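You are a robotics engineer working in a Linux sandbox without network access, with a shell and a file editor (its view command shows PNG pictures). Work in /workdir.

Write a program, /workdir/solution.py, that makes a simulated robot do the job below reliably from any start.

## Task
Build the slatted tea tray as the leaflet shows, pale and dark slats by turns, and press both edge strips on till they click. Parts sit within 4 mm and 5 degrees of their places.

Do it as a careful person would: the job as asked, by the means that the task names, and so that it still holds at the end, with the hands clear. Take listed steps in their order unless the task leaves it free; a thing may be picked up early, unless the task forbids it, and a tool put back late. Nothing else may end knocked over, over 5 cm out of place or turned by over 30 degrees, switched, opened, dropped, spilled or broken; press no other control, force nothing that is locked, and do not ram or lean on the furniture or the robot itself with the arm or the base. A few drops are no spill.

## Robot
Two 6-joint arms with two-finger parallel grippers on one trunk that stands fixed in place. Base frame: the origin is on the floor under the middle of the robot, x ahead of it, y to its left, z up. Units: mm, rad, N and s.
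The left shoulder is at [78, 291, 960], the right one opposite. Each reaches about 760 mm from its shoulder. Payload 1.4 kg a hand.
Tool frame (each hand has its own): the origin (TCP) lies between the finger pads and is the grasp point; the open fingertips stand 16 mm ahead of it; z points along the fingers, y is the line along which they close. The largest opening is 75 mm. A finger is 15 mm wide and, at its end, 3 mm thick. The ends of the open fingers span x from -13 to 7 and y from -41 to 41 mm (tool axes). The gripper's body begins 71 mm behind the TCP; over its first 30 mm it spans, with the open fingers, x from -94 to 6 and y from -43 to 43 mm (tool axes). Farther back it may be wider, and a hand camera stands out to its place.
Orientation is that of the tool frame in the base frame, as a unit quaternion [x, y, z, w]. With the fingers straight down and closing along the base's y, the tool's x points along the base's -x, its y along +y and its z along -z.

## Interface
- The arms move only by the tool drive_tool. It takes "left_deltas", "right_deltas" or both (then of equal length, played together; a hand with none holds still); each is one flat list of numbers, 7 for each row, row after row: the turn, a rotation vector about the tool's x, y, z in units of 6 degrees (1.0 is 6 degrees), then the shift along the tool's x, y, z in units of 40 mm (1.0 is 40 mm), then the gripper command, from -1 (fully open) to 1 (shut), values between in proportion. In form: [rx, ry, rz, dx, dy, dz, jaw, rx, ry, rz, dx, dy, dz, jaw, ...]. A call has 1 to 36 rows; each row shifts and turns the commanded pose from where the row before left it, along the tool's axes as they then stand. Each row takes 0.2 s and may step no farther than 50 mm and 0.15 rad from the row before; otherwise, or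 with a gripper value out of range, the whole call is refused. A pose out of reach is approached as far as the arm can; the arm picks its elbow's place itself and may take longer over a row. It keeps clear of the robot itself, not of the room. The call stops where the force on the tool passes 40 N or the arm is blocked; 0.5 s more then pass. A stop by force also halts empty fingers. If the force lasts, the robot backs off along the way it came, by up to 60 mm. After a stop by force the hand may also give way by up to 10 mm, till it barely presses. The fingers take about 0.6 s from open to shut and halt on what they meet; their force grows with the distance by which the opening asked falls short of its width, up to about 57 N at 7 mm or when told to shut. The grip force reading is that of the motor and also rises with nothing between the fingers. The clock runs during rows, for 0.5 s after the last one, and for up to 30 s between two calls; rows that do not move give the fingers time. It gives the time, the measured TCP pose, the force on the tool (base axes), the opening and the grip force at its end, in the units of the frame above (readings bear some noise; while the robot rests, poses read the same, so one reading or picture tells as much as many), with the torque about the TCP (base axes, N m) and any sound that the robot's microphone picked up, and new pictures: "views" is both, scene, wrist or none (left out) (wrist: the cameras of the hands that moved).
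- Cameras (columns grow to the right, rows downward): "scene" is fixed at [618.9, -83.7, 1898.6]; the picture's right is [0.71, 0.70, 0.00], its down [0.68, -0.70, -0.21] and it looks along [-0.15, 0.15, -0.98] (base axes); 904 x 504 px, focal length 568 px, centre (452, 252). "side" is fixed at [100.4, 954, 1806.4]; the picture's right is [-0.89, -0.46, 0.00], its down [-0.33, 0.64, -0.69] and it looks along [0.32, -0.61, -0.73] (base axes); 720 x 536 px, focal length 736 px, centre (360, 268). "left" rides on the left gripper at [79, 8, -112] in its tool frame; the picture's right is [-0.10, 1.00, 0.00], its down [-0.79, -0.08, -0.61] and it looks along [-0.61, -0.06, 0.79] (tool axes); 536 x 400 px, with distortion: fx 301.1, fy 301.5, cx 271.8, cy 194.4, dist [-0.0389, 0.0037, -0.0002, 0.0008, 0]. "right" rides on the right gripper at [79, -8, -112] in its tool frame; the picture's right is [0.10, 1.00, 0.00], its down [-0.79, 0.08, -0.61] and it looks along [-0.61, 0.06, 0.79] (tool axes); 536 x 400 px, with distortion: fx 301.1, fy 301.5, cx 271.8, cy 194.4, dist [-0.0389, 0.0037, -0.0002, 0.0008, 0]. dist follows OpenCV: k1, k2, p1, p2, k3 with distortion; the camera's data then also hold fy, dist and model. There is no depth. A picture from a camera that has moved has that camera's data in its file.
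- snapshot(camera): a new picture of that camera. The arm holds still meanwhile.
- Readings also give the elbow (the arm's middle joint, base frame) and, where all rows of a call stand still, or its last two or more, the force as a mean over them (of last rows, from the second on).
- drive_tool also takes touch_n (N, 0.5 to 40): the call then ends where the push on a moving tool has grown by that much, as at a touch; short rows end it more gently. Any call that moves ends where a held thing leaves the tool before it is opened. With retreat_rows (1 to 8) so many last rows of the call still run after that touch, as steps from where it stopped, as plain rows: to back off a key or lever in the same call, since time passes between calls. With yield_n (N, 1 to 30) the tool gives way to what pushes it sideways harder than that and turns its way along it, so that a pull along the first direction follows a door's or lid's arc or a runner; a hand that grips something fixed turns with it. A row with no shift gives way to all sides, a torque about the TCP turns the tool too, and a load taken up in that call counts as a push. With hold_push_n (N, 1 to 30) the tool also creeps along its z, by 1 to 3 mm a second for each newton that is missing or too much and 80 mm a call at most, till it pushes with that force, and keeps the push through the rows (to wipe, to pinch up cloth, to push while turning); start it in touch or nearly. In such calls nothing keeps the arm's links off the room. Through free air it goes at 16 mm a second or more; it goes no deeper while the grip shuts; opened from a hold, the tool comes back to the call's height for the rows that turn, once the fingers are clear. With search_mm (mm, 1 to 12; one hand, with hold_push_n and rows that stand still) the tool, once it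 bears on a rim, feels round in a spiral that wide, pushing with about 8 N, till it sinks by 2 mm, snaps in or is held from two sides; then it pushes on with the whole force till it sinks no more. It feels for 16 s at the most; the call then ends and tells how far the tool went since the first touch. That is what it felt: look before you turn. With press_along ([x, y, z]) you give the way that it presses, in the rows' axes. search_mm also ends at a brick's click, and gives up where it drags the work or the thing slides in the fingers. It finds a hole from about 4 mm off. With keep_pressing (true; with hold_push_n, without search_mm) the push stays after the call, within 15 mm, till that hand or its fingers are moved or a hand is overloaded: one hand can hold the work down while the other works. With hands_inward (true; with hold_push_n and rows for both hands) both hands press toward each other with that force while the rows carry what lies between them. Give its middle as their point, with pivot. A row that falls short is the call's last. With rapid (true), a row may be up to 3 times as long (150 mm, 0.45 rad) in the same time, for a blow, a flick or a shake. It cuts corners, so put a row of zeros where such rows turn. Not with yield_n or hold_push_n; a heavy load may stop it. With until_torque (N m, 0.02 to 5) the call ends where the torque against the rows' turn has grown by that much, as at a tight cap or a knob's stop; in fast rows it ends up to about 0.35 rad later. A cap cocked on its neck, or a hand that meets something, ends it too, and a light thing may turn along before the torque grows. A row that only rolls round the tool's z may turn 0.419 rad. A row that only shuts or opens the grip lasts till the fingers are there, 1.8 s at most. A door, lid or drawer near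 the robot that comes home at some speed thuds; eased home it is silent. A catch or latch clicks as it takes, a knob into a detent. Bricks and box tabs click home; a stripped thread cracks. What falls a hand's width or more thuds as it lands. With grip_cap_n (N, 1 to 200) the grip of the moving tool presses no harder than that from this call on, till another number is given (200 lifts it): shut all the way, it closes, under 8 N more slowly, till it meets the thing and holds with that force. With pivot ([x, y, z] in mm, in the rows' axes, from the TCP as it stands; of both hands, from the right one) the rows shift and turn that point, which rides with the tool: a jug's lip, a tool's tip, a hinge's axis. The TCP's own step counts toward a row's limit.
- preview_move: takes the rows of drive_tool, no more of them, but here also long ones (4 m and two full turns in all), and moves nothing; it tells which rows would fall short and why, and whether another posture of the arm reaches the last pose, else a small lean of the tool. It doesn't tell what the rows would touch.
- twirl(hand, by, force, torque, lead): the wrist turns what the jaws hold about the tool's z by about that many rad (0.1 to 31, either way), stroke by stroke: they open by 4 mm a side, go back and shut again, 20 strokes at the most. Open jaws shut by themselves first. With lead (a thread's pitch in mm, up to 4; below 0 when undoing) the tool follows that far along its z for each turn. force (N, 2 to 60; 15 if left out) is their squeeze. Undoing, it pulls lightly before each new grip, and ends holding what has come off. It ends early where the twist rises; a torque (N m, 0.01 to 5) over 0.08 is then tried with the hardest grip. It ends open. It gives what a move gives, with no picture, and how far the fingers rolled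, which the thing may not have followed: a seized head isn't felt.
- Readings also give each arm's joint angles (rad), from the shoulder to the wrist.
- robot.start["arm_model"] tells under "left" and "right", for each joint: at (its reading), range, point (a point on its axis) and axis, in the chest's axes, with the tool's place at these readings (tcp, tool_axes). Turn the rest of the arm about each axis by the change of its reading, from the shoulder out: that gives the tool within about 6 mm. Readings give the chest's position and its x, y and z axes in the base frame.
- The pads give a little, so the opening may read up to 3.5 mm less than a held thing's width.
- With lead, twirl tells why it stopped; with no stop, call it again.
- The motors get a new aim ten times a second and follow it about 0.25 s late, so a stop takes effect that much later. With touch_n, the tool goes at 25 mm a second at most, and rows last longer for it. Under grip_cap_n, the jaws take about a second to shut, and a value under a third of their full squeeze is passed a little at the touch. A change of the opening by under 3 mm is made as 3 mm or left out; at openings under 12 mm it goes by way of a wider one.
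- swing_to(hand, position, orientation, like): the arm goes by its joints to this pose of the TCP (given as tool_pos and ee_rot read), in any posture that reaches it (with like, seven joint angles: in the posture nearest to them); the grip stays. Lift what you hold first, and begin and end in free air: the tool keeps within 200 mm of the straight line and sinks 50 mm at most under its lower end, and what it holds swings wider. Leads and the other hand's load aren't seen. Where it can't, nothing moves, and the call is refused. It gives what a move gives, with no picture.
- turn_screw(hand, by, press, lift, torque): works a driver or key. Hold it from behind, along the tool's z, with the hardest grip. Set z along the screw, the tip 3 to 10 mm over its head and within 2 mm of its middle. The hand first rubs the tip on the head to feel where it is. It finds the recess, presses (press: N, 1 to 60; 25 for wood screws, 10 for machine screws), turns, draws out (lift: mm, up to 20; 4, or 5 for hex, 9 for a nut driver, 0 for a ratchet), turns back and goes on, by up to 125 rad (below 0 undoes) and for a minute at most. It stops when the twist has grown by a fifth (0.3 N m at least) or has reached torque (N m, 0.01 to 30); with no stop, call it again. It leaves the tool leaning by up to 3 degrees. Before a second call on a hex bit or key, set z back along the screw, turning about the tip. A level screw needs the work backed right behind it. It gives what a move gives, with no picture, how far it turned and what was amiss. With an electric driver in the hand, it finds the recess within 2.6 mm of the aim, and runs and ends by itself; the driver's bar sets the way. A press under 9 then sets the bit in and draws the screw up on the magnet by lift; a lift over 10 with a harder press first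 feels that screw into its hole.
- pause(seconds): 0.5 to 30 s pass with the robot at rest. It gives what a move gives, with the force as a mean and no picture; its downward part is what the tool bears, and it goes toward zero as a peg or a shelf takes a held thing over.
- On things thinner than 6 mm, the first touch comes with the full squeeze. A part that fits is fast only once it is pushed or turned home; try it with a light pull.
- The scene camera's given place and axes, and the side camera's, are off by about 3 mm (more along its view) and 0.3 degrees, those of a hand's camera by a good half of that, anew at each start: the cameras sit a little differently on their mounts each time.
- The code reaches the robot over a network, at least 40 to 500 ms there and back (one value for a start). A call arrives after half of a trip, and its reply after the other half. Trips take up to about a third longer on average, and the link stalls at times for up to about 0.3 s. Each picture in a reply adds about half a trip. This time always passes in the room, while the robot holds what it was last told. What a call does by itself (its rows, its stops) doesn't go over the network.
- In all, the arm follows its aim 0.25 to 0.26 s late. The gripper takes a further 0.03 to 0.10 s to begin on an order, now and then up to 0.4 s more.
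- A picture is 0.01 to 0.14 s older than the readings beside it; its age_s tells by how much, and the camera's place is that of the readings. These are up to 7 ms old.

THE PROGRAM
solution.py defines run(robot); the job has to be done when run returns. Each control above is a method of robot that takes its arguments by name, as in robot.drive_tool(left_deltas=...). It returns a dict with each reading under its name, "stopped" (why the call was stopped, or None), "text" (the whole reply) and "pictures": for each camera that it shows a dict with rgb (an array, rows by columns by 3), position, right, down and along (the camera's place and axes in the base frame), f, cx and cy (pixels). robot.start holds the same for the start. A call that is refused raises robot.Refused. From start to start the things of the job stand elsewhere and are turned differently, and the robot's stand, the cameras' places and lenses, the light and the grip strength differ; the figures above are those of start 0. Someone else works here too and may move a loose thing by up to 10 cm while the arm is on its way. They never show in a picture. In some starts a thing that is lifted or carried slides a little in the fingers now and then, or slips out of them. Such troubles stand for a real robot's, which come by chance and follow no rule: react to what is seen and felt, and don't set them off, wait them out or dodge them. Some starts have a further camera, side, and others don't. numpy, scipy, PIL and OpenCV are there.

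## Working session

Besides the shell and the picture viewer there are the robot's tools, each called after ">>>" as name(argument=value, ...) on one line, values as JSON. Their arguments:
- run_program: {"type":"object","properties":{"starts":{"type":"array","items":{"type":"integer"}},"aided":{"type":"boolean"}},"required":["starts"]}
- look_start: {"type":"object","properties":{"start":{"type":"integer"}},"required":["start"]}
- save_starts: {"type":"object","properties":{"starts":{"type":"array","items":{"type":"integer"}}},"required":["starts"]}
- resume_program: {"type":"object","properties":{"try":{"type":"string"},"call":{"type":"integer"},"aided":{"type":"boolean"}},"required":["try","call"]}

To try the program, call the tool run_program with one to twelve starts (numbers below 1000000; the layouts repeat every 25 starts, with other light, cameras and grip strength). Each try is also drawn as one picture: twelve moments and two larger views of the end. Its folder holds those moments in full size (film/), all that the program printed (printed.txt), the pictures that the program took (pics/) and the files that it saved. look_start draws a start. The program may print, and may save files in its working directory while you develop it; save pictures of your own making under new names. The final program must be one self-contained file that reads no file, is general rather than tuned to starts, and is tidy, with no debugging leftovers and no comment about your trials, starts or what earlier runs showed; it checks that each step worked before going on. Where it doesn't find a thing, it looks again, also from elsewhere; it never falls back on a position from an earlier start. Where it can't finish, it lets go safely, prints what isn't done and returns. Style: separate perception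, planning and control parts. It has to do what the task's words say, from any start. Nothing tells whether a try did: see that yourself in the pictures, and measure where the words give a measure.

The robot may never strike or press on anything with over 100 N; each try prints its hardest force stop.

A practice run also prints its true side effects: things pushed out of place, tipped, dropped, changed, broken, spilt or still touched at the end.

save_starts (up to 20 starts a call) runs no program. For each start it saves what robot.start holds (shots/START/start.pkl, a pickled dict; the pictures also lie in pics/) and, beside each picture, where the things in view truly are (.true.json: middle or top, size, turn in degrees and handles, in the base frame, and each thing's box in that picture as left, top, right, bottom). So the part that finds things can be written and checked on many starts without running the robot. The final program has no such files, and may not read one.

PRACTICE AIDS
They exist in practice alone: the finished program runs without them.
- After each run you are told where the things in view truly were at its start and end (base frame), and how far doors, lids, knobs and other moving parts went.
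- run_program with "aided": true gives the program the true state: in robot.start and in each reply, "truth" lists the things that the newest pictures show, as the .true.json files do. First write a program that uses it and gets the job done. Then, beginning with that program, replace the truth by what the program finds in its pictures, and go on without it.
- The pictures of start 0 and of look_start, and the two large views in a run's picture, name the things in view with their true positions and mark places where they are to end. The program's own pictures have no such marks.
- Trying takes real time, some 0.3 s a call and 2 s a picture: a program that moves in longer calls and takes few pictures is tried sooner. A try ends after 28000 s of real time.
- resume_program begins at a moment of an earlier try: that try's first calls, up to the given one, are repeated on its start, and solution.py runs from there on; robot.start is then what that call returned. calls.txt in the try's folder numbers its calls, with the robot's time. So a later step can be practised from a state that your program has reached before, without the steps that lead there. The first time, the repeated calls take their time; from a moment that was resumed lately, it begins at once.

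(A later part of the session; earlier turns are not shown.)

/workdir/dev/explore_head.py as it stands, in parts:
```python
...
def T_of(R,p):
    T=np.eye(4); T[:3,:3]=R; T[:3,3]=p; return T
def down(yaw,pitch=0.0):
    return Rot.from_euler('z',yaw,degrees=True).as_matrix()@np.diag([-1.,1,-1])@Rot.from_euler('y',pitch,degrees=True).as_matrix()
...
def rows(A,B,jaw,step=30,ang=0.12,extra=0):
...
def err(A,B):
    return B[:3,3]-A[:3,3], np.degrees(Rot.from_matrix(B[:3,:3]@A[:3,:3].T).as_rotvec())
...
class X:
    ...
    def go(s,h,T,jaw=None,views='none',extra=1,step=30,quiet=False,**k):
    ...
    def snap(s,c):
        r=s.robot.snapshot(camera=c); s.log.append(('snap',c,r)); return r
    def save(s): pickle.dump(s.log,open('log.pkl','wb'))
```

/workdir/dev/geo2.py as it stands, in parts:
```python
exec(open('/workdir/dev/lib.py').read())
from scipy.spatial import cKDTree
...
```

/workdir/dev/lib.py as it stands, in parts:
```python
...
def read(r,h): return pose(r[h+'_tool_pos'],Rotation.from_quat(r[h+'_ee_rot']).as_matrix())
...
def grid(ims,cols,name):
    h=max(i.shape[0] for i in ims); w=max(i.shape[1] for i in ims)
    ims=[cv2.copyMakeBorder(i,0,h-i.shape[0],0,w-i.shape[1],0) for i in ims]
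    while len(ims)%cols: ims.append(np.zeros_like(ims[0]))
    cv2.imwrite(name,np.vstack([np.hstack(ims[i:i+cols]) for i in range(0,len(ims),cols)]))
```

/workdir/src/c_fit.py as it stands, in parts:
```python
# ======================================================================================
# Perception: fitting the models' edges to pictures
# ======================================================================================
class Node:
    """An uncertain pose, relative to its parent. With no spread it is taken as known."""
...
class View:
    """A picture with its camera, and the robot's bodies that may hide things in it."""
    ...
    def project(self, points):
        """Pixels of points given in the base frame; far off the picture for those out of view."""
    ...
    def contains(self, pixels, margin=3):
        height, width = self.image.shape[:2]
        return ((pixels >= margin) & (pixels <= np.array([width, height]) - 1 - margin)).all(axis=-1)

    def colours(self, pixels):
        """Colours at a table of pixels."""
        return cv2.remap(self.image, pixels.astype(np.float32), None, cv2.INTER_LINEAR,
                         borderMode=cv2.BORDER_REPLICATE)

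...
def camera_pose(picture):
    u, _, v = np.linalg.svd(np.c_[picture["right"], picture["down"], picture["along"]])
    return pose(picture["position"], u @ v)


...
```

```bash
cd /workdir; cat > dev/top.py <<'EOF'
exec(open('/workdir/dev/lib.py').read())
ims=[]
for s in range(25):
    d=pickle.load(open(f'shots/{s}/start.pkl','rb')); p=d['pictures']['scene']
    v=View(p,Node(camera_pose(p)))
    X,Y=np.meshgrid(np.arange(1050,200,-2.8),np.arange(750,-650,-2.8),indexing='ij')
    px=v.project(np.dstack([X,Y,X*0+740])); im=v.colours(px)*v.contains(px)[...,None]
    im=np.ascontiguousarray(np.clip(im,0,255).astype(np.uint8)[...,::-1])
    P=lambda x,y:(int((750-y)/2.8),int((1050-x)/2.8))
    for x in (300,500,700,900): cv2.line(im,P(x,750),P(x,700),(0,0,255)); cv2.line(im,P(x,-600),P(x,-650),(0,0,255))
    for y in (-300,0,300): cv2.line(im,P(200,y),P(240,y),(0,0,255))
    for r in (590,730): cv2.circle(im,P(60,-300),int(r/2.8),(255,0,0))
    cv2.putText(im,str(s),(5,20),0,0.7,(0,255,255),2); ims.append(im)
grid([ims[i] for i in (0,1,2,4,5,7,8,9,13,14,16,17,18,19,20,21,22,23,24,11)],4,'a.png')
EOF
python3 dev/top.py
```

```text
(no output)
```

View /workdir/a.png

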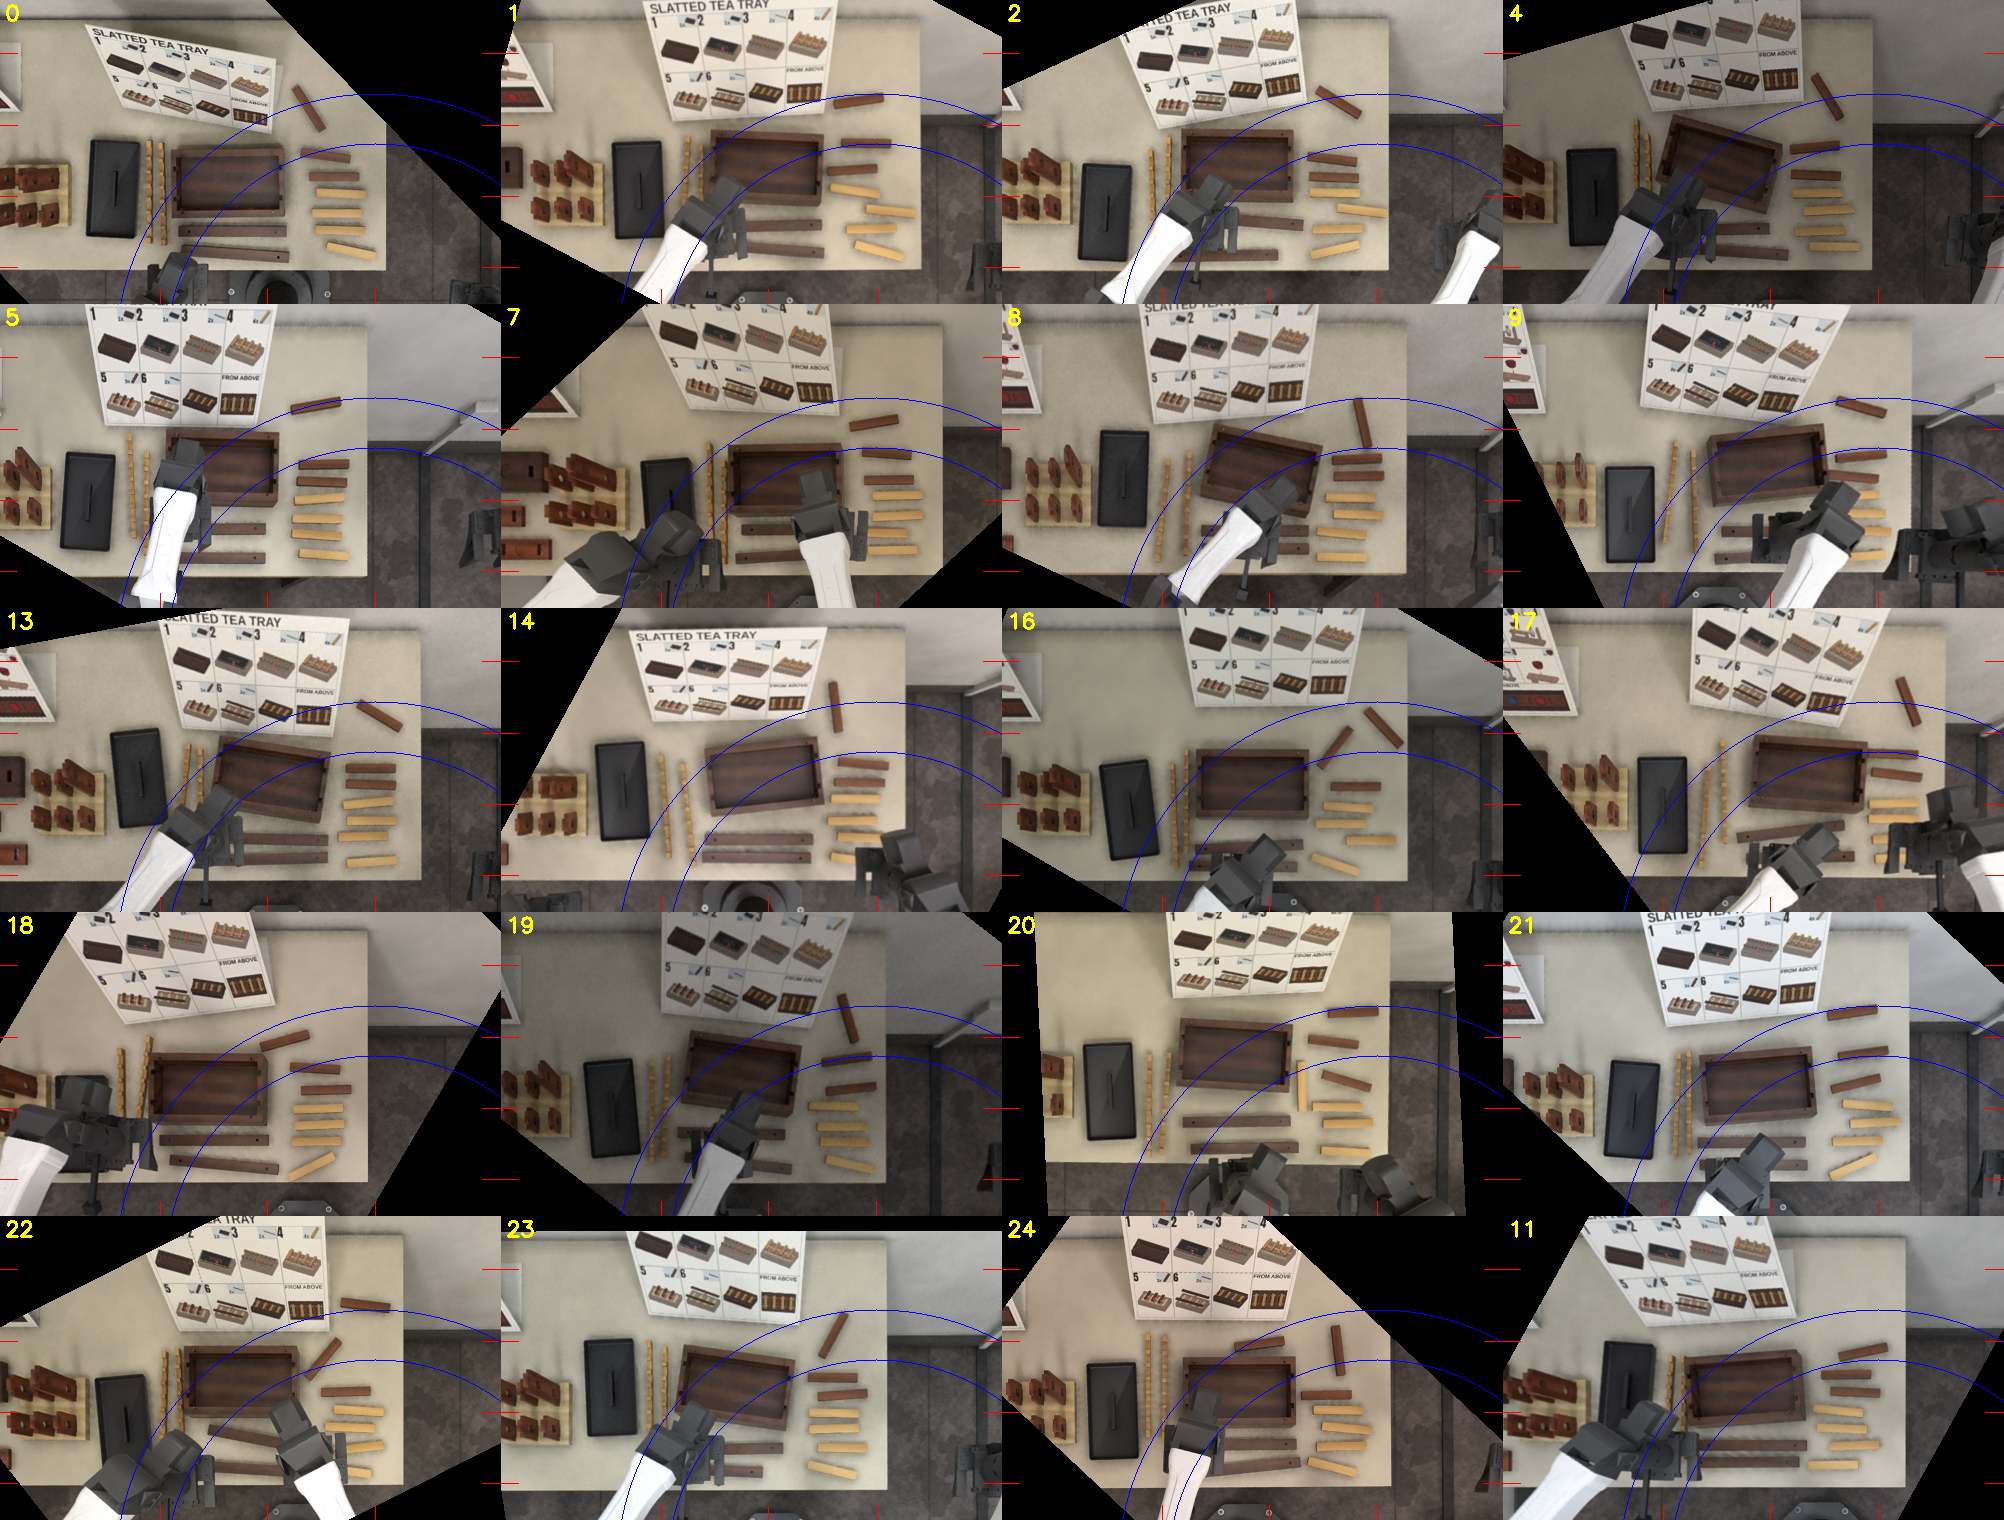

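```bash
cd /workdir; cp dev/explore_head.py solution.py; cat >> solution.py <<'EOF'
def lean(x,y,z,head,l,spin):
    return T_of(down(head,-l)@Rot.from_euler('z',spin,degrees=True).as_matrix(),[x,y,z])
def run(robot):
    x=X(robot); rng=np.random.default_rng(0); L,R='left','right'
    def corr(h,T,g=1):
        dp,dr=err(read(x.r,h),T); C=x.cmd[h]
        x.go(h,T_of(Rot.from_rotvec(np.radians(dr)*g).as_matrix()@C[:3,:3],C[:3,3]+g*dp),quiet=True,extra=0)
    def show(h,T):
        dp,dr=err(T,read(x.r,h)); return '(%4.1f %4.1f %4.1f |%4.1f %4.1f %4.1f)'%(*dp,*dr)
    def dither(h,C,amp):
        out=[];A=x.cmd[h]
        for k,a in enumerate(amp):
            B=T_of(Rot.from_rotvec(np.radians(a*0.25)*np.array([1,1,1])).as_matrix()@C[:3,:3],C[:3,3]+a*np.array([1,1,1.]))
            out+=rows(A,B,-1); A=B
        out+=rows(A,C,-1); x.cmd[h]=C
        x.r=robot.drive_tool(**{h+'_deltas':out},views='none')
    for g in (1,0.6):
      for k in range(4):
        T=P(440+rng.uniform(-15,15),100+rng.uniform(-15,15),860+rng.uniform(-10,10),-90+rng.uniform(-3,3),15)
        x.go(L,T,quiet=True); s=show(L,T)
        for i in range(4): corr(L,T,g); s+=show(L,T)
        print(g,s)
    for k in range(5):
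        T=P(440+rng.uniform(-15,15),100+rng.uniform(-15,15),860+rng.uniform(-10,10),-90+rng.uniform(-3,3),15)
        x.go(L,T,quiet=True); s=show(L,T)
        for i in range(2): dither(L,T,[3,-2.5,2,-1.5,1,-.5]); s+=show(L,T)
        print('dither',s)
    x.go(L,P(400,250,900,-90,15)); x.go(L,P(368,320,790,-90,15),jaw=1,extra=4)
    x.go(L,P(380,420,790,-90,15))
    for z in (765,760,756,753,750,746,742,738,742,750,756,765): x.go(L,P(380,420,z,-90,15),step=5,extra=2)
    r=robot.drive_tool(left_deltas=rows(x.cmd[L],P(380,420,740,-90,15),1,step=2),touch_n=4,views='none'); print(r['stopped'],r['left_tool_pos'],r['left_wrist_force'])
    r=robot.drive_tool(left_deltas=[0,0,0,0,0,0,1]*3,views='none'); print(r['stopped'],r['left_tool_pos'],r['left_wrist_force'])
    x.r=r; x.cmd[L]=read(r,L)
    x.go(L,P(380,420,870,-90,15))
    # frame
    x.go(L,P(520,130,870,-90,20),jaw=0.2)
    x.go(L,P(562,112,850,-93,25),jaw=0.2)
    x.go(L,P(562,112,792,-93,25),step=10,views='wrist')
    x.go(L,P(562,112,792,-93,25),jaw=1,extra=4)
    for d in (20,40,62): x.go(L,P(562-d,112,792,-93,25),step=6); print(x.r['truth'][0] if x.r.get('truth') else None)
    x.go(L,P(500,112,792,-83,25),step=6,views='both'); print(x.r['truth'][0])
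    x.go(L,P(500,112,792,-83,25),jaw=0.2,extra=3)
    x.go(L,P(500,112,870,-83,25)); x.go(L,P(350,300,950,0,0))
    # rake
    x.go(R,P(450,-250,900,0,20),jaw=1)
    for sp in (0,):
        x.go(R,lean(600,-270,830,3,52,-75))
        x.go(R,lean(752,-272,790,3,54,-75),views='both'); x.snap('side')
        for z in (775,768,762,757): x.go(R,lean(756,-272,z,3,54,-75),step=5)
        x.snap('side')
        x.go(R,lean(720,-272,757,3,54,-75),step=5,views='both'); x.snap('side')
        x.go(R,lean(720,-272,800,3,54,-75),views='both')
    x.save()
EOF
```

```text
(no output)
```

>>> run_program(starts=[20], aided=true)

```text
start 20: the program ran to its end; ended at 125 s after 95 calls; force stops 0; side effects: none; picture: runs/005_start20/film.png
truly, at the start (base frame, mm): tea tray frame middle [643.0, 108.0, 775.0], turned -93.0 degrees; drip pan middle [544.0, 447.0, 751.0], turned 3.0 degrees; notched bearer middle [506.0, 338.0, 750.0], turned 0.0 degrees; notched bearer middle [513.0, 294.0, 750.0], turned -4.0 degrees; pale slat middle [383.0, -209.0, 746.0], turned -93.0 degrees; dark slat middle [579.0, -210.0, 746.0], turned -106.0 degrees; pale slat middle [462.0, -214.0, 746.0], turned -88.0 degrees; dark slat middle [688.0, -171.0, 746.0], turned -96.0 degrees; pale slat middle [507.0, -184.0, 746.0], turned -90.0 degrees; dark slat middle [770.0, -226.0, 746.0], turned 93.0 degrees; pale slat middle [563.0, -85.0, 746.0], turned 2.0 degrees; edge strip middle [389.0, 73.0, 746.0], turned -88.0 degrees; edge strip middle [463.0, 95.0, 746.0], turned -89.0 degrees
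truly, at the end (base frame, mm): tea tray frame middle [590.0, 98.0, 775.0], turned -91.0 degrees; drip pan middle [544.0, 447.0, 751.0], turned 3.0 degrees; notched bearer middle [506.0, 338.0, 750.0], turned 0.0 degrees; notched bearer middle [513.0, 294.0, 750.0], turned -4.0 degrees; pale slat middle [383.0, -209.0, 746.0], turned -93.0 degrees; dark slat middle [579.0, -210.0, 746.0], turned -106.0 degrees; pale slat middle [462.0, -214.0, 746.0], turned -88.0 degrees; dark slat middle [688.0, -171.0, 746.0], turned -96.0 degrees; pale slat middle [507.0, -184.0, 746.0], turned -90.0 degrees; dark slat middle [770.0, -226.0, 746.0], turned 93.0 degrees; pale slat middle [563.0, -85.0, 746.0], turned 2.0 degrees; edge strip middle [389.0, 73.0, 746.0], turned -88.0 degrees; edge strip middle [463.0, 95.0, 746.0], turned -89.0 degrees; short upright middle [507.0, 580.0, 790.0], turned -90.0 degrees; leaflet middle [913.0, 71.0, 873.0], turned -87.0 degrees; tall upright middle [603.0, 580.0, 826.0], turned -90.0 degrees
left t 94.8 cmd [562. 112. 792.] err [-2.   1.8 -4.1] [ 0.67  0.14 -0.02] F [4.0, -1.2, -0.2] 0.0 43.4 None
65 left t 96.4 cmd [542. 112. 792.] err [-0.5  3.3 -5. ] [ 0.67  0.14 -0.02] F [11.4, -2.7, -0.8] 0.0 43.1 None
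{'name': 'tea tray frame', 'centre': [600.0, 98.0, 775.0], 'size': [300.0, 182.0, 70.0], 'yaw': -92.0, 'tilt': 0, 'foot_top_z': [740.0, 810.0]}
66 left t 98.0 cmd [522. 112. 792.] err [16.9  1.7  0.5] [-0.36 -3.71  0.09] F [6.2, -0.6, 1.0] 0.0 43.1 None
{'name': 'tea tray frame', 'centre': [600.0, 98.0, 775.0], 'size': [300.0, 182.0, 70.0], 'yaw': -92.0, 'tilt': 0, 'foot_top_z': [740.0, 810.0]}
67 left t 99.7 cmd [500. 112. 792.] err [35.8  0.5  4.7] [-0.62 -7.96  0.02] F [-0.3, 2.1, -1.6] 0.0 42.8 None
{'name': 'tea tray frame', 'centre': [600.0, 98.0, 775.0], 'size': [300.0, 182.0, 70.0], 'yaw': -92.0, 'tilt': 0, 'foot_top_z': [740.0, 810.0]}
68 left t 100.9 cmd [500. 112. 792.] err [35.9  1.6  5.9] [-0.21 -7.78 -0.36] F [9.6, 0.0, -2.0] 0.0 42.6 None
{'name': 'tea tray frame', 'centre': [599.0, 98.0, 775.0], 'size': [300.0, 182.0, 70.0], 'yaw': -92.0, 'tilt': 0, 'foot_top_z': [740.0, 810.0]}
69 left t 102.8 cmd [500. 112. 792.] err [47.   2.7  9.7] [ -0.17 -10.58   0.18] F [8.3, 1.6, -2.4] 29.6 0.0 None
70 left t 104.2 cmd [500. 112. 870.] err [-0.7  5.7 -7. ] [ 1.27  0.11 -0.11] F [-1.0, 0.8, -1.6] 30.0 0.1 None
71 left t 107.6 cmd [350. 300. 950.] err [ 1.1 -2.  -3.2] [ 0.11 -0.11 -0.23] F [2.6, -0.2, 1.7] 30.0 0.1 None
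72 right t 110.0 cmd [ 450. -250.  900.] err [ 1.8 -1.5  4.1] [-0.11 -0.28 -0.02] F [-1.9, 0.9, 0.1] 0.0 38.9 None
73 right t 113.4 cmd [ 600. -270.  830.] err [-0.1 -1.4  4.8] [-0.02  0.12 -0.29] F [-0.6, -0.3, 0.8] 0.0 38.9 None
74 right t 115.4 cmd [ 752. -272.  790.] err [1.1 0.4 2.5] [ 0.11 -0.24 -0.17] F [-13.1, -1.8, 3.2] 0.0 39.7 None
76 right t 117.3 cmd [ 756. -272.  775.] err [-0.3 -0.5  1.5] [ 0.09  0.03 -0.25] F [-6.6, -0.7, 2.0] 0.0 38.7 None
77 right t 118.5 cmd [ 756. -272.  768.] err [ 0.1 -0.1  4.7] [ 0.11 -0.24 -0.17] F [-3.0, 0.2, 1.0] 0.0 39.8 None
78 right t 119.7 cmd [ 756. -272.  762.] err [-0.7 -0.1  0.9] [ 0.06  0.2  -0.16] F [-4.4, -1.5, 1.2] 0.0 39.5 None
79 right t 120.7 cmd [ 756. -272.  757.] err [0.9 0.1 3.6] [ 0.01 -0.04 -0.29] F [-4.1, -0.8, 2.5] 0.0 39.1 None
81 right t 123.2 cmd [ 720. -272.  757.] err [-0.6 -1.9 -4.7] [-0.03  0.45 -0.1 ] F [4.1, 0.5, -1.3] 0.0 38.8 None
83 right t 124.7 cmd [ 720. -272.  800.] err [ 1.4 -1.9 -0.6] [ 0.03 -0.47 -0.05] F [2.9, 0.3, -1.8] 0.0 38.9 None
```

```bash
cd /workdir; cut -c1-190 runs/005_start20/printed.txt | head -45
```

```text
1 (-1.4 -0.4 -0.0 | 0.0  0.1  0.0)(-0.5 -0.2  0.8 |-0.1 -0.0  0.0)( 0.2  0.1 -0.0 |-0.0  0.0  0.0)( 0.2  0.1 -0.0 |-0.0  0.0  0.0)( 0.3 -0.3  0.3 |-0.0 -0.2 -0.3)
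1 (-0.3 -2.7 -4.7 |-0.0  0.1 -0.2)(-1.6  0.4 -1.0 | 0.1  0.4  0.0)(-0.7  0.8  1.1 | 0.1  0.4  0.0)( 0.8 -0.5  3.1 |-0.2 -0.6  0.0)( 1.6  1.3  1.9 |-0.2 -0.4 -0.0)
1 ( 1.3  1.7 -3.7 | 0.1  0.2  0.3)(-0.5 -0.3  0.2 | 0.0  0.1  0.0)(-0.4 -0.1 -0.0 | 0.0  0.1  0.0)( 0.1 -0.4  0.9 |-0.1 -0.2 -0.2)(-0.1  0.2  1.3 |-0.1 -0.1 -0.1)
1 ( 0.2  1.3  2.9 |-0.4 -0.4 -0.2)( 0.3 -0.5 -0.4 |-0.1  0.3  0.1)( 0.9  0.3  0.0 | 0.0  0.1  0.1)(-0.1 -1.1 -0.1 | 0.0  0.1 -0.0)(-0.6 -0.4 -1.1 | 0.1  0.3  0.1)
0.6 (-3.5  0.3 -3.8 | 0.4  0.9 -0.1)(-1.7 -0.5 -1.1 | 0.2  0.3 -0.1)( 0.5  0.6  0.1 |-0.0 -0.3  0.0)( 0.4  0.4 -0.4 |-0.0 -0.3  0.0)( 1.1 -1.2  3.0 |-0.1 -0.2  0.0)
0.6 (-0.2  1.2 -1.4 |-0.0  0.2 -0.3)(-0.5  0.8 -1.5 |-0.0  0.3 -0.3)(-0.6  1.0 -1.5 | 0.1  0.3  0.1)( 0.7  0.3  0.4 |-0.1 -0.0  0.1)( 0.5  0.2  0.6 |-0.1  0.1  0.1)
0.6 (-1.2  0.6  1.7 |-0.3 -0.3 -0.2)(-0.7  0.3 -0.4 |-0.1  0.0 -0.2)( 0.0 -0.0 -0.0 | 0.1 -0.2  0.1)( 0.3 -0.2  0.3 | 0.0 -0.1  0.2)( 0.2 -0.1 -0.4 | 0.1 -0.0  0.1)
0.6 ( 0.9 -0.6  1.5 | 0.1 -0.3  0.2)(-0.9  0.4 -1.0 | 0.4  0.1  0.2)(-0.5  0.6 -1.2 | 0.0  0.2 -0.2)(-0.2 -0.1 -0.9 |-0.0  0.1 -0.3)( 0.3  0.3 -0.4 | 0.0  0.0 -0.3)
dither (-0.3  2.5 -2.0 | 0.2  0.4  0.1)(-1.4  1.0 -1.6 |-0.0  0.1 -0.0)(-1.2  0.7 -2.0 | 0.1  0.3 -0.1)
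dither (-0.1 -1.4  0.5 |-0.0 -0.4 -0.2)( 0.5  0.4  0.1 |-0.0 -0.0 -0.1)(-0.7  0.3  0.4 |-0.1  0.0 -0.1)
dither (-1.1  1.2  0.1 |-0.2  0.1  0.1)(-0.5  0.8 -1.1 | 0.0  0.2 -0.0)( 0.1  0.4 -0.3 |-0.1  0.0 -0.2)
dither (-1.0 -0.8 -3.9 | 0.1  0.5 -0.3)( 0.2  2.0 -1.4 | 0.1  0.3 -0.1)(-0.6  1.5 -0.3 | 0.1  0.2  0.1)
dither ( 2.5  1.1 -1.0 | 0.1  0.1  0.4)( 0.1  0.7 -0.1 |-0.1  0.1 -0.1)(-0.4 -0.3  0.7 | 0.0  0.1 -0.2)
46 left t 63.2 cmd [400. 250. 900.] err [ 1.7  0.  -3.2] [ 0.14 -0.25 -0.05] F [3.4, -1.2, 0.1] 74.9 0.1 None
47 left t 65.6 cmd [368. 320. 790.] err [1.1 0.7 1.2] [ 0.13 -0.24  0.03] F [-0.7, 0.2, 0.4] 0.0 39.7 None
48 left t 67.2 cmd [380. 420. 790.] err [ 2.1 -0.7 -1.1] [-0.11 -0.32  0.04] F [-1.0, -2.4, 0.8] 0.0 40.0 None
49 left t 69.2 cmd [380. 420. 765.] err [ 2.2 -0.3  1.9] [-0.19 -0.24  0.03] F [0.1, -0.5, 1.2] 0.0 40.4 None
50 left t 70.5 cmd [380. 420. 760.] err [ 1.3 -0.2  1.8] [-0.19 -0.24  0.03] F [0.6, -0.7, 0.2] 0.0 39.6 None
51 left t 71.7 cmd [380. 420. 756.] err [ 1.2 -0.3  2.1] [-0.19 -0.24  0.03] F [1.2, -0.4, 2.1] 0.0 40.3 None
52 left t 72.8 cmd [380. 420. 753.] err [1.7 0.1 3.8] [-0.19 -0.24  0.03] F [0.3, -1.4, 3.4] 0.0 39.7 None
53 left t 74.0 cmd [380. 420. 750.] err [1.9 0.  6.5] [-0.03 -0.4   0.05] F [-2.4, -1.5, 5.5] 0.0 40.5 None
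54 left t 75.2 cmd [380. 420. 746.] err [ 2.1 -0.2 10.3] [-0.03 -0.4   0.05] F [-2.8, -1.6, 7.9] 0.0 40.2 None
55 left t 76.5 cmd [380. 420. 742.] err [ 2.1 -0.3 14. ] [-0.03 -0.4   0.05] F [-2.4, -1.4, 10.4] 0.0 40.1 None
56 left t 77.7 cmd [380. 420. 738.] err [ 2.  -0.1 17.6] [-0.03 -0.4   0.05] F [-3.2, -1.9, 13.1] 0.0 40.1 None
57 left t 78.9 cmd [380. 420. 742.] err [ 1.9  0.2 14. ] [-0.03 -0.38  0.21] F [-1.4, -0.7, 10.2] 0.0 40.1 None
58 left t 80.2 cmd [380. 420. 750.] err [1.9 0.  6.7] [-0.19 -0.22  0.19] F [1.1, 1.2, 3.2] 0.0 40.1 None
59 left t 81.7 cmd [380. 420. 756.] err [1.4 0.1 1. ] [-0.19 -0.24  0.03] F [0.9, 0.3, 1.0] 0.0 40.3 None
60 left t 83.0 cmd [380. 420. 765.] err [-0.2 -1.2 -1.9] [-0.27 -0.   -0.  ] F [1.1, 0.5, -0.1] 0.0 40.0 None
stopped in row 3 (left hand): the force on the tool changed by as much as was asked; the commanded pose now lies on the row's line, as far along as the tool got [380.4, 419.0, 762.9] [-0.2, 
None [380.0, 419.6, 763.0] [0.4, 0.1, 0.3]
61 left t 87.1 cmd [380. 420. 870.] err [-1.6 -1.4 -4.3] [-0.11  0.32 -0.04] F [-2.0, -0.8, -1.7] 0.0 39.9 None
62 left t 90.1 cmd [520. 130. 870.] err [0.3 1.2 0.9] [ 0.62 -0.19 -0.13] F [-5.9, 2.5, -1.5] 30.0 0.0 None
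SKIP left [562. 112. 850.] 1.0 None
63 left t 92.9 cmd [562. 112. 792.] err [-4.9  2.6 -3.3] [ 0.84  0.81 -0.01] F [-5.1, 1.5, -0.2] 30.0 0.0 None
64 left t 94.8 cmd [562. 112. 792.] err [-2.   1.8 -4.1] [ 0.67  0.14 -0.02] F [4.0, -1.2, -0.2] 0.0 43.4 None
65 left t 96.4 cmd [542. 112. 792.] err [-0.5  3.3 -5. ] [ 0.67  0.14 -0.02] F [11.4, -2.7, -0.8] 0.0 43.1 None
{'name': 'tea tray frame', 'centre': [600.0, 98.0, 775.0], 'size': [300.0, 182.0, 70.0], 'yaw': -92.0, 'tilt': 0, 'foot_top_z': [740.0, 810.0]}
66 left t 98.0 cmd [522. 112. 792.] err [16.9  1.7  0.5] [-0.36 -3.71  0.09] F [6.2, -0.6, 1.0] 0.0 43.1 None
{'name': 'tea tray frame', 'centre': [600.0, 98.0, 775.0], 'size': [300.0, 182.0, 70.0], 'yaw': -92.0, 'tilt': 0, 'foot_top_z': [740.0, 810.0]}
67 left t 99.7 cmd [500. 112. 792.] err [35.8  0.5  4.7] [-0.62 -7.96  0.02] F [-0.3, 2.1, -1.6] 0.0 42.8 None
{'name': 'tea tray frame', 'centre': [600.0, 98.0, 775.0], 'size': [300.0, 182.0, 70.0], 'yaw': -92.0, 'tilt': 0, 'foot_top_z': [740.0, 810.0]}
68 left t 100.9 cmd [500. 112. 792.] err [35.9  1.6  5.9] [-0.21 -7.78 -0.36] F [9.6, 0.0, -2.0] 0.0 42.6 None
{'name': 'tea tray frame', 'centre': [599.0, 98.0, 775.0], 'size': [300.0, 182.0, 70.0], 'yaw': -92.0, 'tilt': 0, 'foot_top_z': [740.0, 810.0]}
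69 left t 102.8 cmd [500. 112. 792.] err [47.   2.7  9.7] [ -0.17 -10.58   0.18] F [8.3, 1.6, -2.4] 29.6 0.0 None
70 left t 104.2 cmd [500. 112. 870.] err [-0.7  5.7 -7. ] [ 1.27  0.11 -0.11] F [-1.0, 0.8, -1.6] 30.0 0.1 None
```

```bash
cd /workdir; ls; ls src dev runs runs/005_start20 runs/005_start20/pics; wc -l src/*.py dev/*.py
```

```text
a.png
b.png
dev
m0.png
m1.png
m2.png
pics
runs
shots
solution.py
src
start0
truth_all.txt
dev:
base.py
crop.py
err1.py
explore_head.py
geo1.pkl
geo1.py
geo2.pkl
geo2.py
kin0.py
lib.py
mont.py
top.py

runs:
003_start0
004_start12
005_start20

runs/005_start20:
calls.txt
film
film.png
log.pkl
pics
printed.txt
solution.py

runs/005_start20/pics:
000_left.json
000_left.png
000_right.json
000_right.png
000_scene.json
000_scene.png
000_side.json
000_side.png
090_left.json
090_left.png
097_left.json
097_left.png
097_scene.json
097_scene.png
105_right.json
105_right.png
105_scene.json
105_scene.png
106_side.json
106_side.png
111_side.json
111_side.png
112_right.json
112_right.png
112_scene.json
112_scene.png
113_side.json
113_side.png
114_right.json
114_right.png
114_scene.json
114_scene.png

src:
a_head.py
b_models.py
c_fit.py
  160 src/a_head.py
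   71 src/b_models.py
  271 src/c_fit.py
   19 dev/base.py
   11 dev/crop.py
    5 dev/err1.py
   71 dev/explore_head.py
   25 dev/geo1.py
   53 dev/geo2.py
   51 dev/kin0.py
   25 dev/lib.py
   11 dev/mont.py
   14 dev/top.py
  787 total
```

```bash
cd /workdir; cat src/a_head.py src/b_models.py
```

```text
"""Builds the slatted tea tray with two arms.

Parts of this file: geometry, the kit's and the robot's models, perception, planning, control
and the job itself. Lengths are in mm and poses are 4 x 4 matrices in the base frame.
"""
import itertools

import cv2
import numpy as np
from scipy.spatial import ConvexHull
from scipy.spatial.transform import Rotation

# ======================================================================================
# Geometry
# ======================================================================================

DEG = np.pi / 180
UP = np.array([0.0, 0.0, 1.0])


def rotation(vector):
    return cv2.Rodrigues(np.asarray(vector, float))[0]


def rotation_vector(matrix):
    return Rotation.from_matrix(matrix).as_rotvec()


def pose(position=(0, 0, 0), axes=None):
    matrix = np.eye(4)
    matrix[:3, 3] = position
    if axes is not None:
        matrix[:3, :3] = axes
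    return matrix


def flat_pose(x, y, z, yaw=0.0):
    return pose((x, y, z), rotation((0, 0, yaw)))


def inverse(matrix):
    return pose(-matrix[:3, :3].T @ matrix[:3, 3], matrix[:3, :3].T)


def transform(matrix, points):
    return np.asarray(points) @ matrix[:3, :3].T + matrix[:3, 3]


def step_pose(step):
    """The pose for six numbers: a shift and a rotation vector."""
    return pose(step[:3], rotation(step[3:]))


def step_between(start, end):
    """The shift and rotation vector from one pose to another, in the first one's axes."""
    relative = inverse(start) @ end
    return np.r_[relative[:3, 3], rotation_vector(relative[:3, :3])]


def shifted(matrix, shift):
    return pose(matrix[:3, 3] + shift, matrix[:3, :3])


def blend(start, end, share):
    return start @ step_pose(step_between(start, end) * share)


def yaw_of(matrix):
    return np.arctan2(matrix[1, 0], matrix[0, 0])


def wrap(angle, period=2 * np.pi):
    return (angle + period / 2) % period - period / 2


def unit(vectors):
    return vectors / np.maximum(np.linalg.norm(vectors, axis=-1, keepdims=True), 1e-9)


def spread(shift, turn_deg):
    """Six standard deviations, from those of the shift and of the turn."""
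    return np.r_[np.ones(3) * shift, np.ones(3) * turn_deg * DEG]


class Solid:
    """A convex piece of one material."""

    def __init__(self, corners, material):
        self.corners = np.asarray(corners, float)
        self.material = material
        self.hull = ConvexHull(self.corners)
        self.planes = np.unique(np.round(self.hull.equations, 5) + 0.0, axis=0)

    def depth(self, points):
        """Roughly how far the points lie outside; below zero inside."""
        return (points @ self.planes[:, :3].T + self.planes[:, 3]).max(axis=-1)

    def edges(self):
        """Each edge's two ends and the normals of its two faces."""
        normals = self.hull.equations[:, :3]
        for face, corners in enumerate(self.hull.simplices):
            for k, other in enumerate(self.hull.neighbors[face]):
                if face < other and normals[face] @ normals[other] < 0.999:
                    start, end = self.corners[np.delete(corners, k)]
                    yield start, end, normals[face], normals[other]

    def hit(self, origin, rays):
        """Where rays from one origin enter (inf for a miss), and the normal there."""
        slope = rays @ self.planes[:, :3].T
        slope[np.abs(slope) < 1e-9] = 1e-9
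        reach = -(self.planes[:, :3] @ origin + self.planes[:, 3]) / slope
        entries = np.where(slope < 0, reach, -np.inf)
        face, entry = entries.argmax(axis=1), entries.max(axis=1)
        leave = np.where(slope > 0, reach, np.inf).min(axis=1)
        return np.where((entry < leave) & (entry > 0), entry, np.inf), self.planes[face, :3]


def box(xs, ys, zs, material):
    return Solid(list(itertools.product(xs, ys, zs)), material)


def ring(x, y, z, radius, count):
    angles = (np.arange(count) + 0.5) * 2 * np.pi / count
    return np.c_[x + radius * np.cos(angles), y + radius * np.sin(angles), np.full(count, z)]


class Shape:
    """A union of solids, with points along its edges that can be sought in pictures."""

    def __init__(self, solids, spacing=None):
        self.solids = solids
        corners = np.vstack([solid.corners for solid in solids])
        self.low, self.high = corners.min(axis=0), corners.max(axis=0)
        self.bounds = box(*zip(self.low - 0.1, self.high + 0.1), None)
        self.points = np.zeros((0, 3))
        if spacing:
            self._sample_edges(spacing)

    def _sample_edges(self, spacing):
        found = []
        for solid in self.solids:
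            for start, end, first, second in solid.edges():
                length = np.linalg.norm(end - start)
                if length < 1.0:
                    continue
                count = int(np.ceil(length / spacing))
                along = (end - start) / length
                points = start + np.outer((np.arange(count) + 0.5) / count, end - start)
                bare = np.ones(count, bool)
                for normal, other in ((first, second), (second, first)):
                    probes = points + 0.1 * (normal - unit(other - normal * (other @ normal)))
                    for neighbour in self.solids:
                        if neighbour is not solid and neighbour.material == solid.material:
                            bare &= neighbour.depth(probes) > 0
                found += [np.r_[point, along * length / count, first, second] for point in points[bare]]
        found = np.array(found)
        self.points, self.tangents, self.first_faces, self.second_faces = np.split(found, 4, axis=1)

    def depth(self, points):
        return np.min([solid.depth(points) for solid in self.solids], axis=0)


# ======================================================================================
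# Models of the kit. A part's origin is the middle of its underside, x runs along it.
# ======================================================================================

TABLE, PALE, DARK, WALNUT, BLACK, BRASS, HOLE, ROBOT = range(8)
COLOURS = np.array([(215, 207, 185), (222, 178, 108), (140, 85, 58), (112, 74, 62), (52, 52, 57),
                    (165, 122, 35), (35, 22, 16), (58, 58, 58)], float)
TABLE_Z = 740.0
SINK = 1.2
G = dict(FL=150., FW=91., FH=60., IL=135., IW=71., FLOOR=8., PY=42., PW=7., PL=144., PZ=38., PEGX=120., PEGY=79., PEGR=3.0, PEGH=6.5, PEGT=1.5,
         HX=120., HY=0., HR=3.5, PITCH=36., NW=13., NZ=13., CH=2., CZ=18., BL=143., BW=6., BH=20., SL=69.5, SW=12., SH=12., EL=150., EW=15., EH=12.,
         RIM=14., PANL=134., PANW=69., TAPER=3., RIBL=40., RIBW=4.5, RIBH=23.)
SIDES = (-1, 1)


def frame_shape(g=G):
    solids = [box((-g['FL'], g['FL']), (-g['FW'], g['FW']), (0, g['FLOOR']), WALNUT)]
    for s in SIDES:
        solids.append(box((-g['FL'], g['FL']), (s * g['IW'], s * g['FW']), (g['FLOOR'], g['FH']), WALNUT))
        solids.append(box((s * g['IL'], s * g['FL']), (-g['IW'], g['IW']), (g['FLOOR'], g['PZ']), WALNUT))
        solids.append(box((s * g['PL'], s * g['FL']), (-g['IW'], g['IW']), (g['PZ'], g['FH']), WALNUT))
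        a, b = g['PY'] - g['PW'], g['PY'] + g['PW']
        for ys in ((-g['IW'], -b), (-a, a), (b, g['IW'])):
            solids.append(box((s * g['IL'], s * g['PL']), ys, (g['PZ'], g['FH']), WALNUT))
        for t in SIDES:
            x, y = s * g['PEGX'], t * g['PEGY']
            solids.append(Solid(np.vstack([ring(x, y, g['FH'], g['PEGR'], 8), ring(x, y, g['FH'] + g['PEGH'], g['PEGR'], 8), ring(x, y, 70, g['PEGT'], 8)]), BRASS))
    return Shape(solids, 4.0)


def pan_shape(g=G):
    outline = [(sx * (g['PANL'] - inset - a), sy * (g['PANW'] - inset - b), z) for sx in SIDES for sy in SIDES
               for inset, z in ((g['TAPER'], 0), (0, g['RIM'])) for a, b in ((0, 7), (2, 2), (7, 0))]
    return Shape([Solid(outline, BLACK), box((-g['RIBL'], g['RIBL']), (-g['RIBW'], g['RIBW']), (2, g['RIBH']), BLACK)], 4.0)


def bearer_shape(g=G):
    solids = [box((-g['BL'], g['BL']), (-g['BW'], g['BW']), (0, g['NZ']), PALE)]
    for k in range(8):
        left, right = (k - 4) * g['PITCH'] + g['NW'], (k - 3) * g['PITCH'] - g['NW']
        foot = (left if k else -g['BL'], right if k < 7 else g['BL'])
        top = (left + g['CH'] if k else -g['BL'], right - g['CH'] if k < 7 else g['BL'])
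        solids.append(Solid([(x, s * g['BW'], z) for s in SIDES for xs, z in ((foot, g['NZ']), (foot, g['CZ']), (top, g['BH'])) for x in xs], PALE))
    return Shape(solids, 3.0)


def slat_shape(material, g=G):
    return Shape([box((-g['SL'], g['SL']), (-g['SW'], g['SW']), (0, g['SH']), material)], 3.0)


def strip_shape(g=G):
    holes = [Solid(np.vstack([ring(s * g['HX'], g['HY'], z, g['HR'], 10) for z in (-0.05, g['EH'] + 0.05)]), HOLE) for s in SIDES]
    return Shape([box((-g['EL'], g['EL']), (-g['EW'], g['EW']), (0, g['EH']), WALNUT)] + holes, 4.0)


# ======================================================================================
# Models of the hand, in the tool frame, a little larger than life
# ======================================================================================

def finger_shape(side):
    """A finger whose pad lies in the plane y = 0."""
    sections = ((17.5, -12, 7.5, 4.5), (-10, -38, 8, 11), (-50, -80, 8, 34), (-74, -84, 8, 36))
    rims = [[(x, side * y, z) for x in (back, front) for y in (-1.2, thick)] for z, back, front, thick in sections]
    return Shape([Solid(lower + upper, ROBOT) for lower, upper in zip(rims, rims[1:])])


FINGERS = {side: finger_shape(side) for side in SIDES}
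PALM = Shape([box((-95, 8), (-52, 52), (-105, -59), ROBOT), box((-78, -10), (-34, 34), (-200, -105), ROBOT)])
CAMERA_MOUNT = Shape([box((52, 112), (-32, 32), (-150, -98), ROBOT), box((-10, 80), (-16, 16), (-160, -128), ROBOT)])
```

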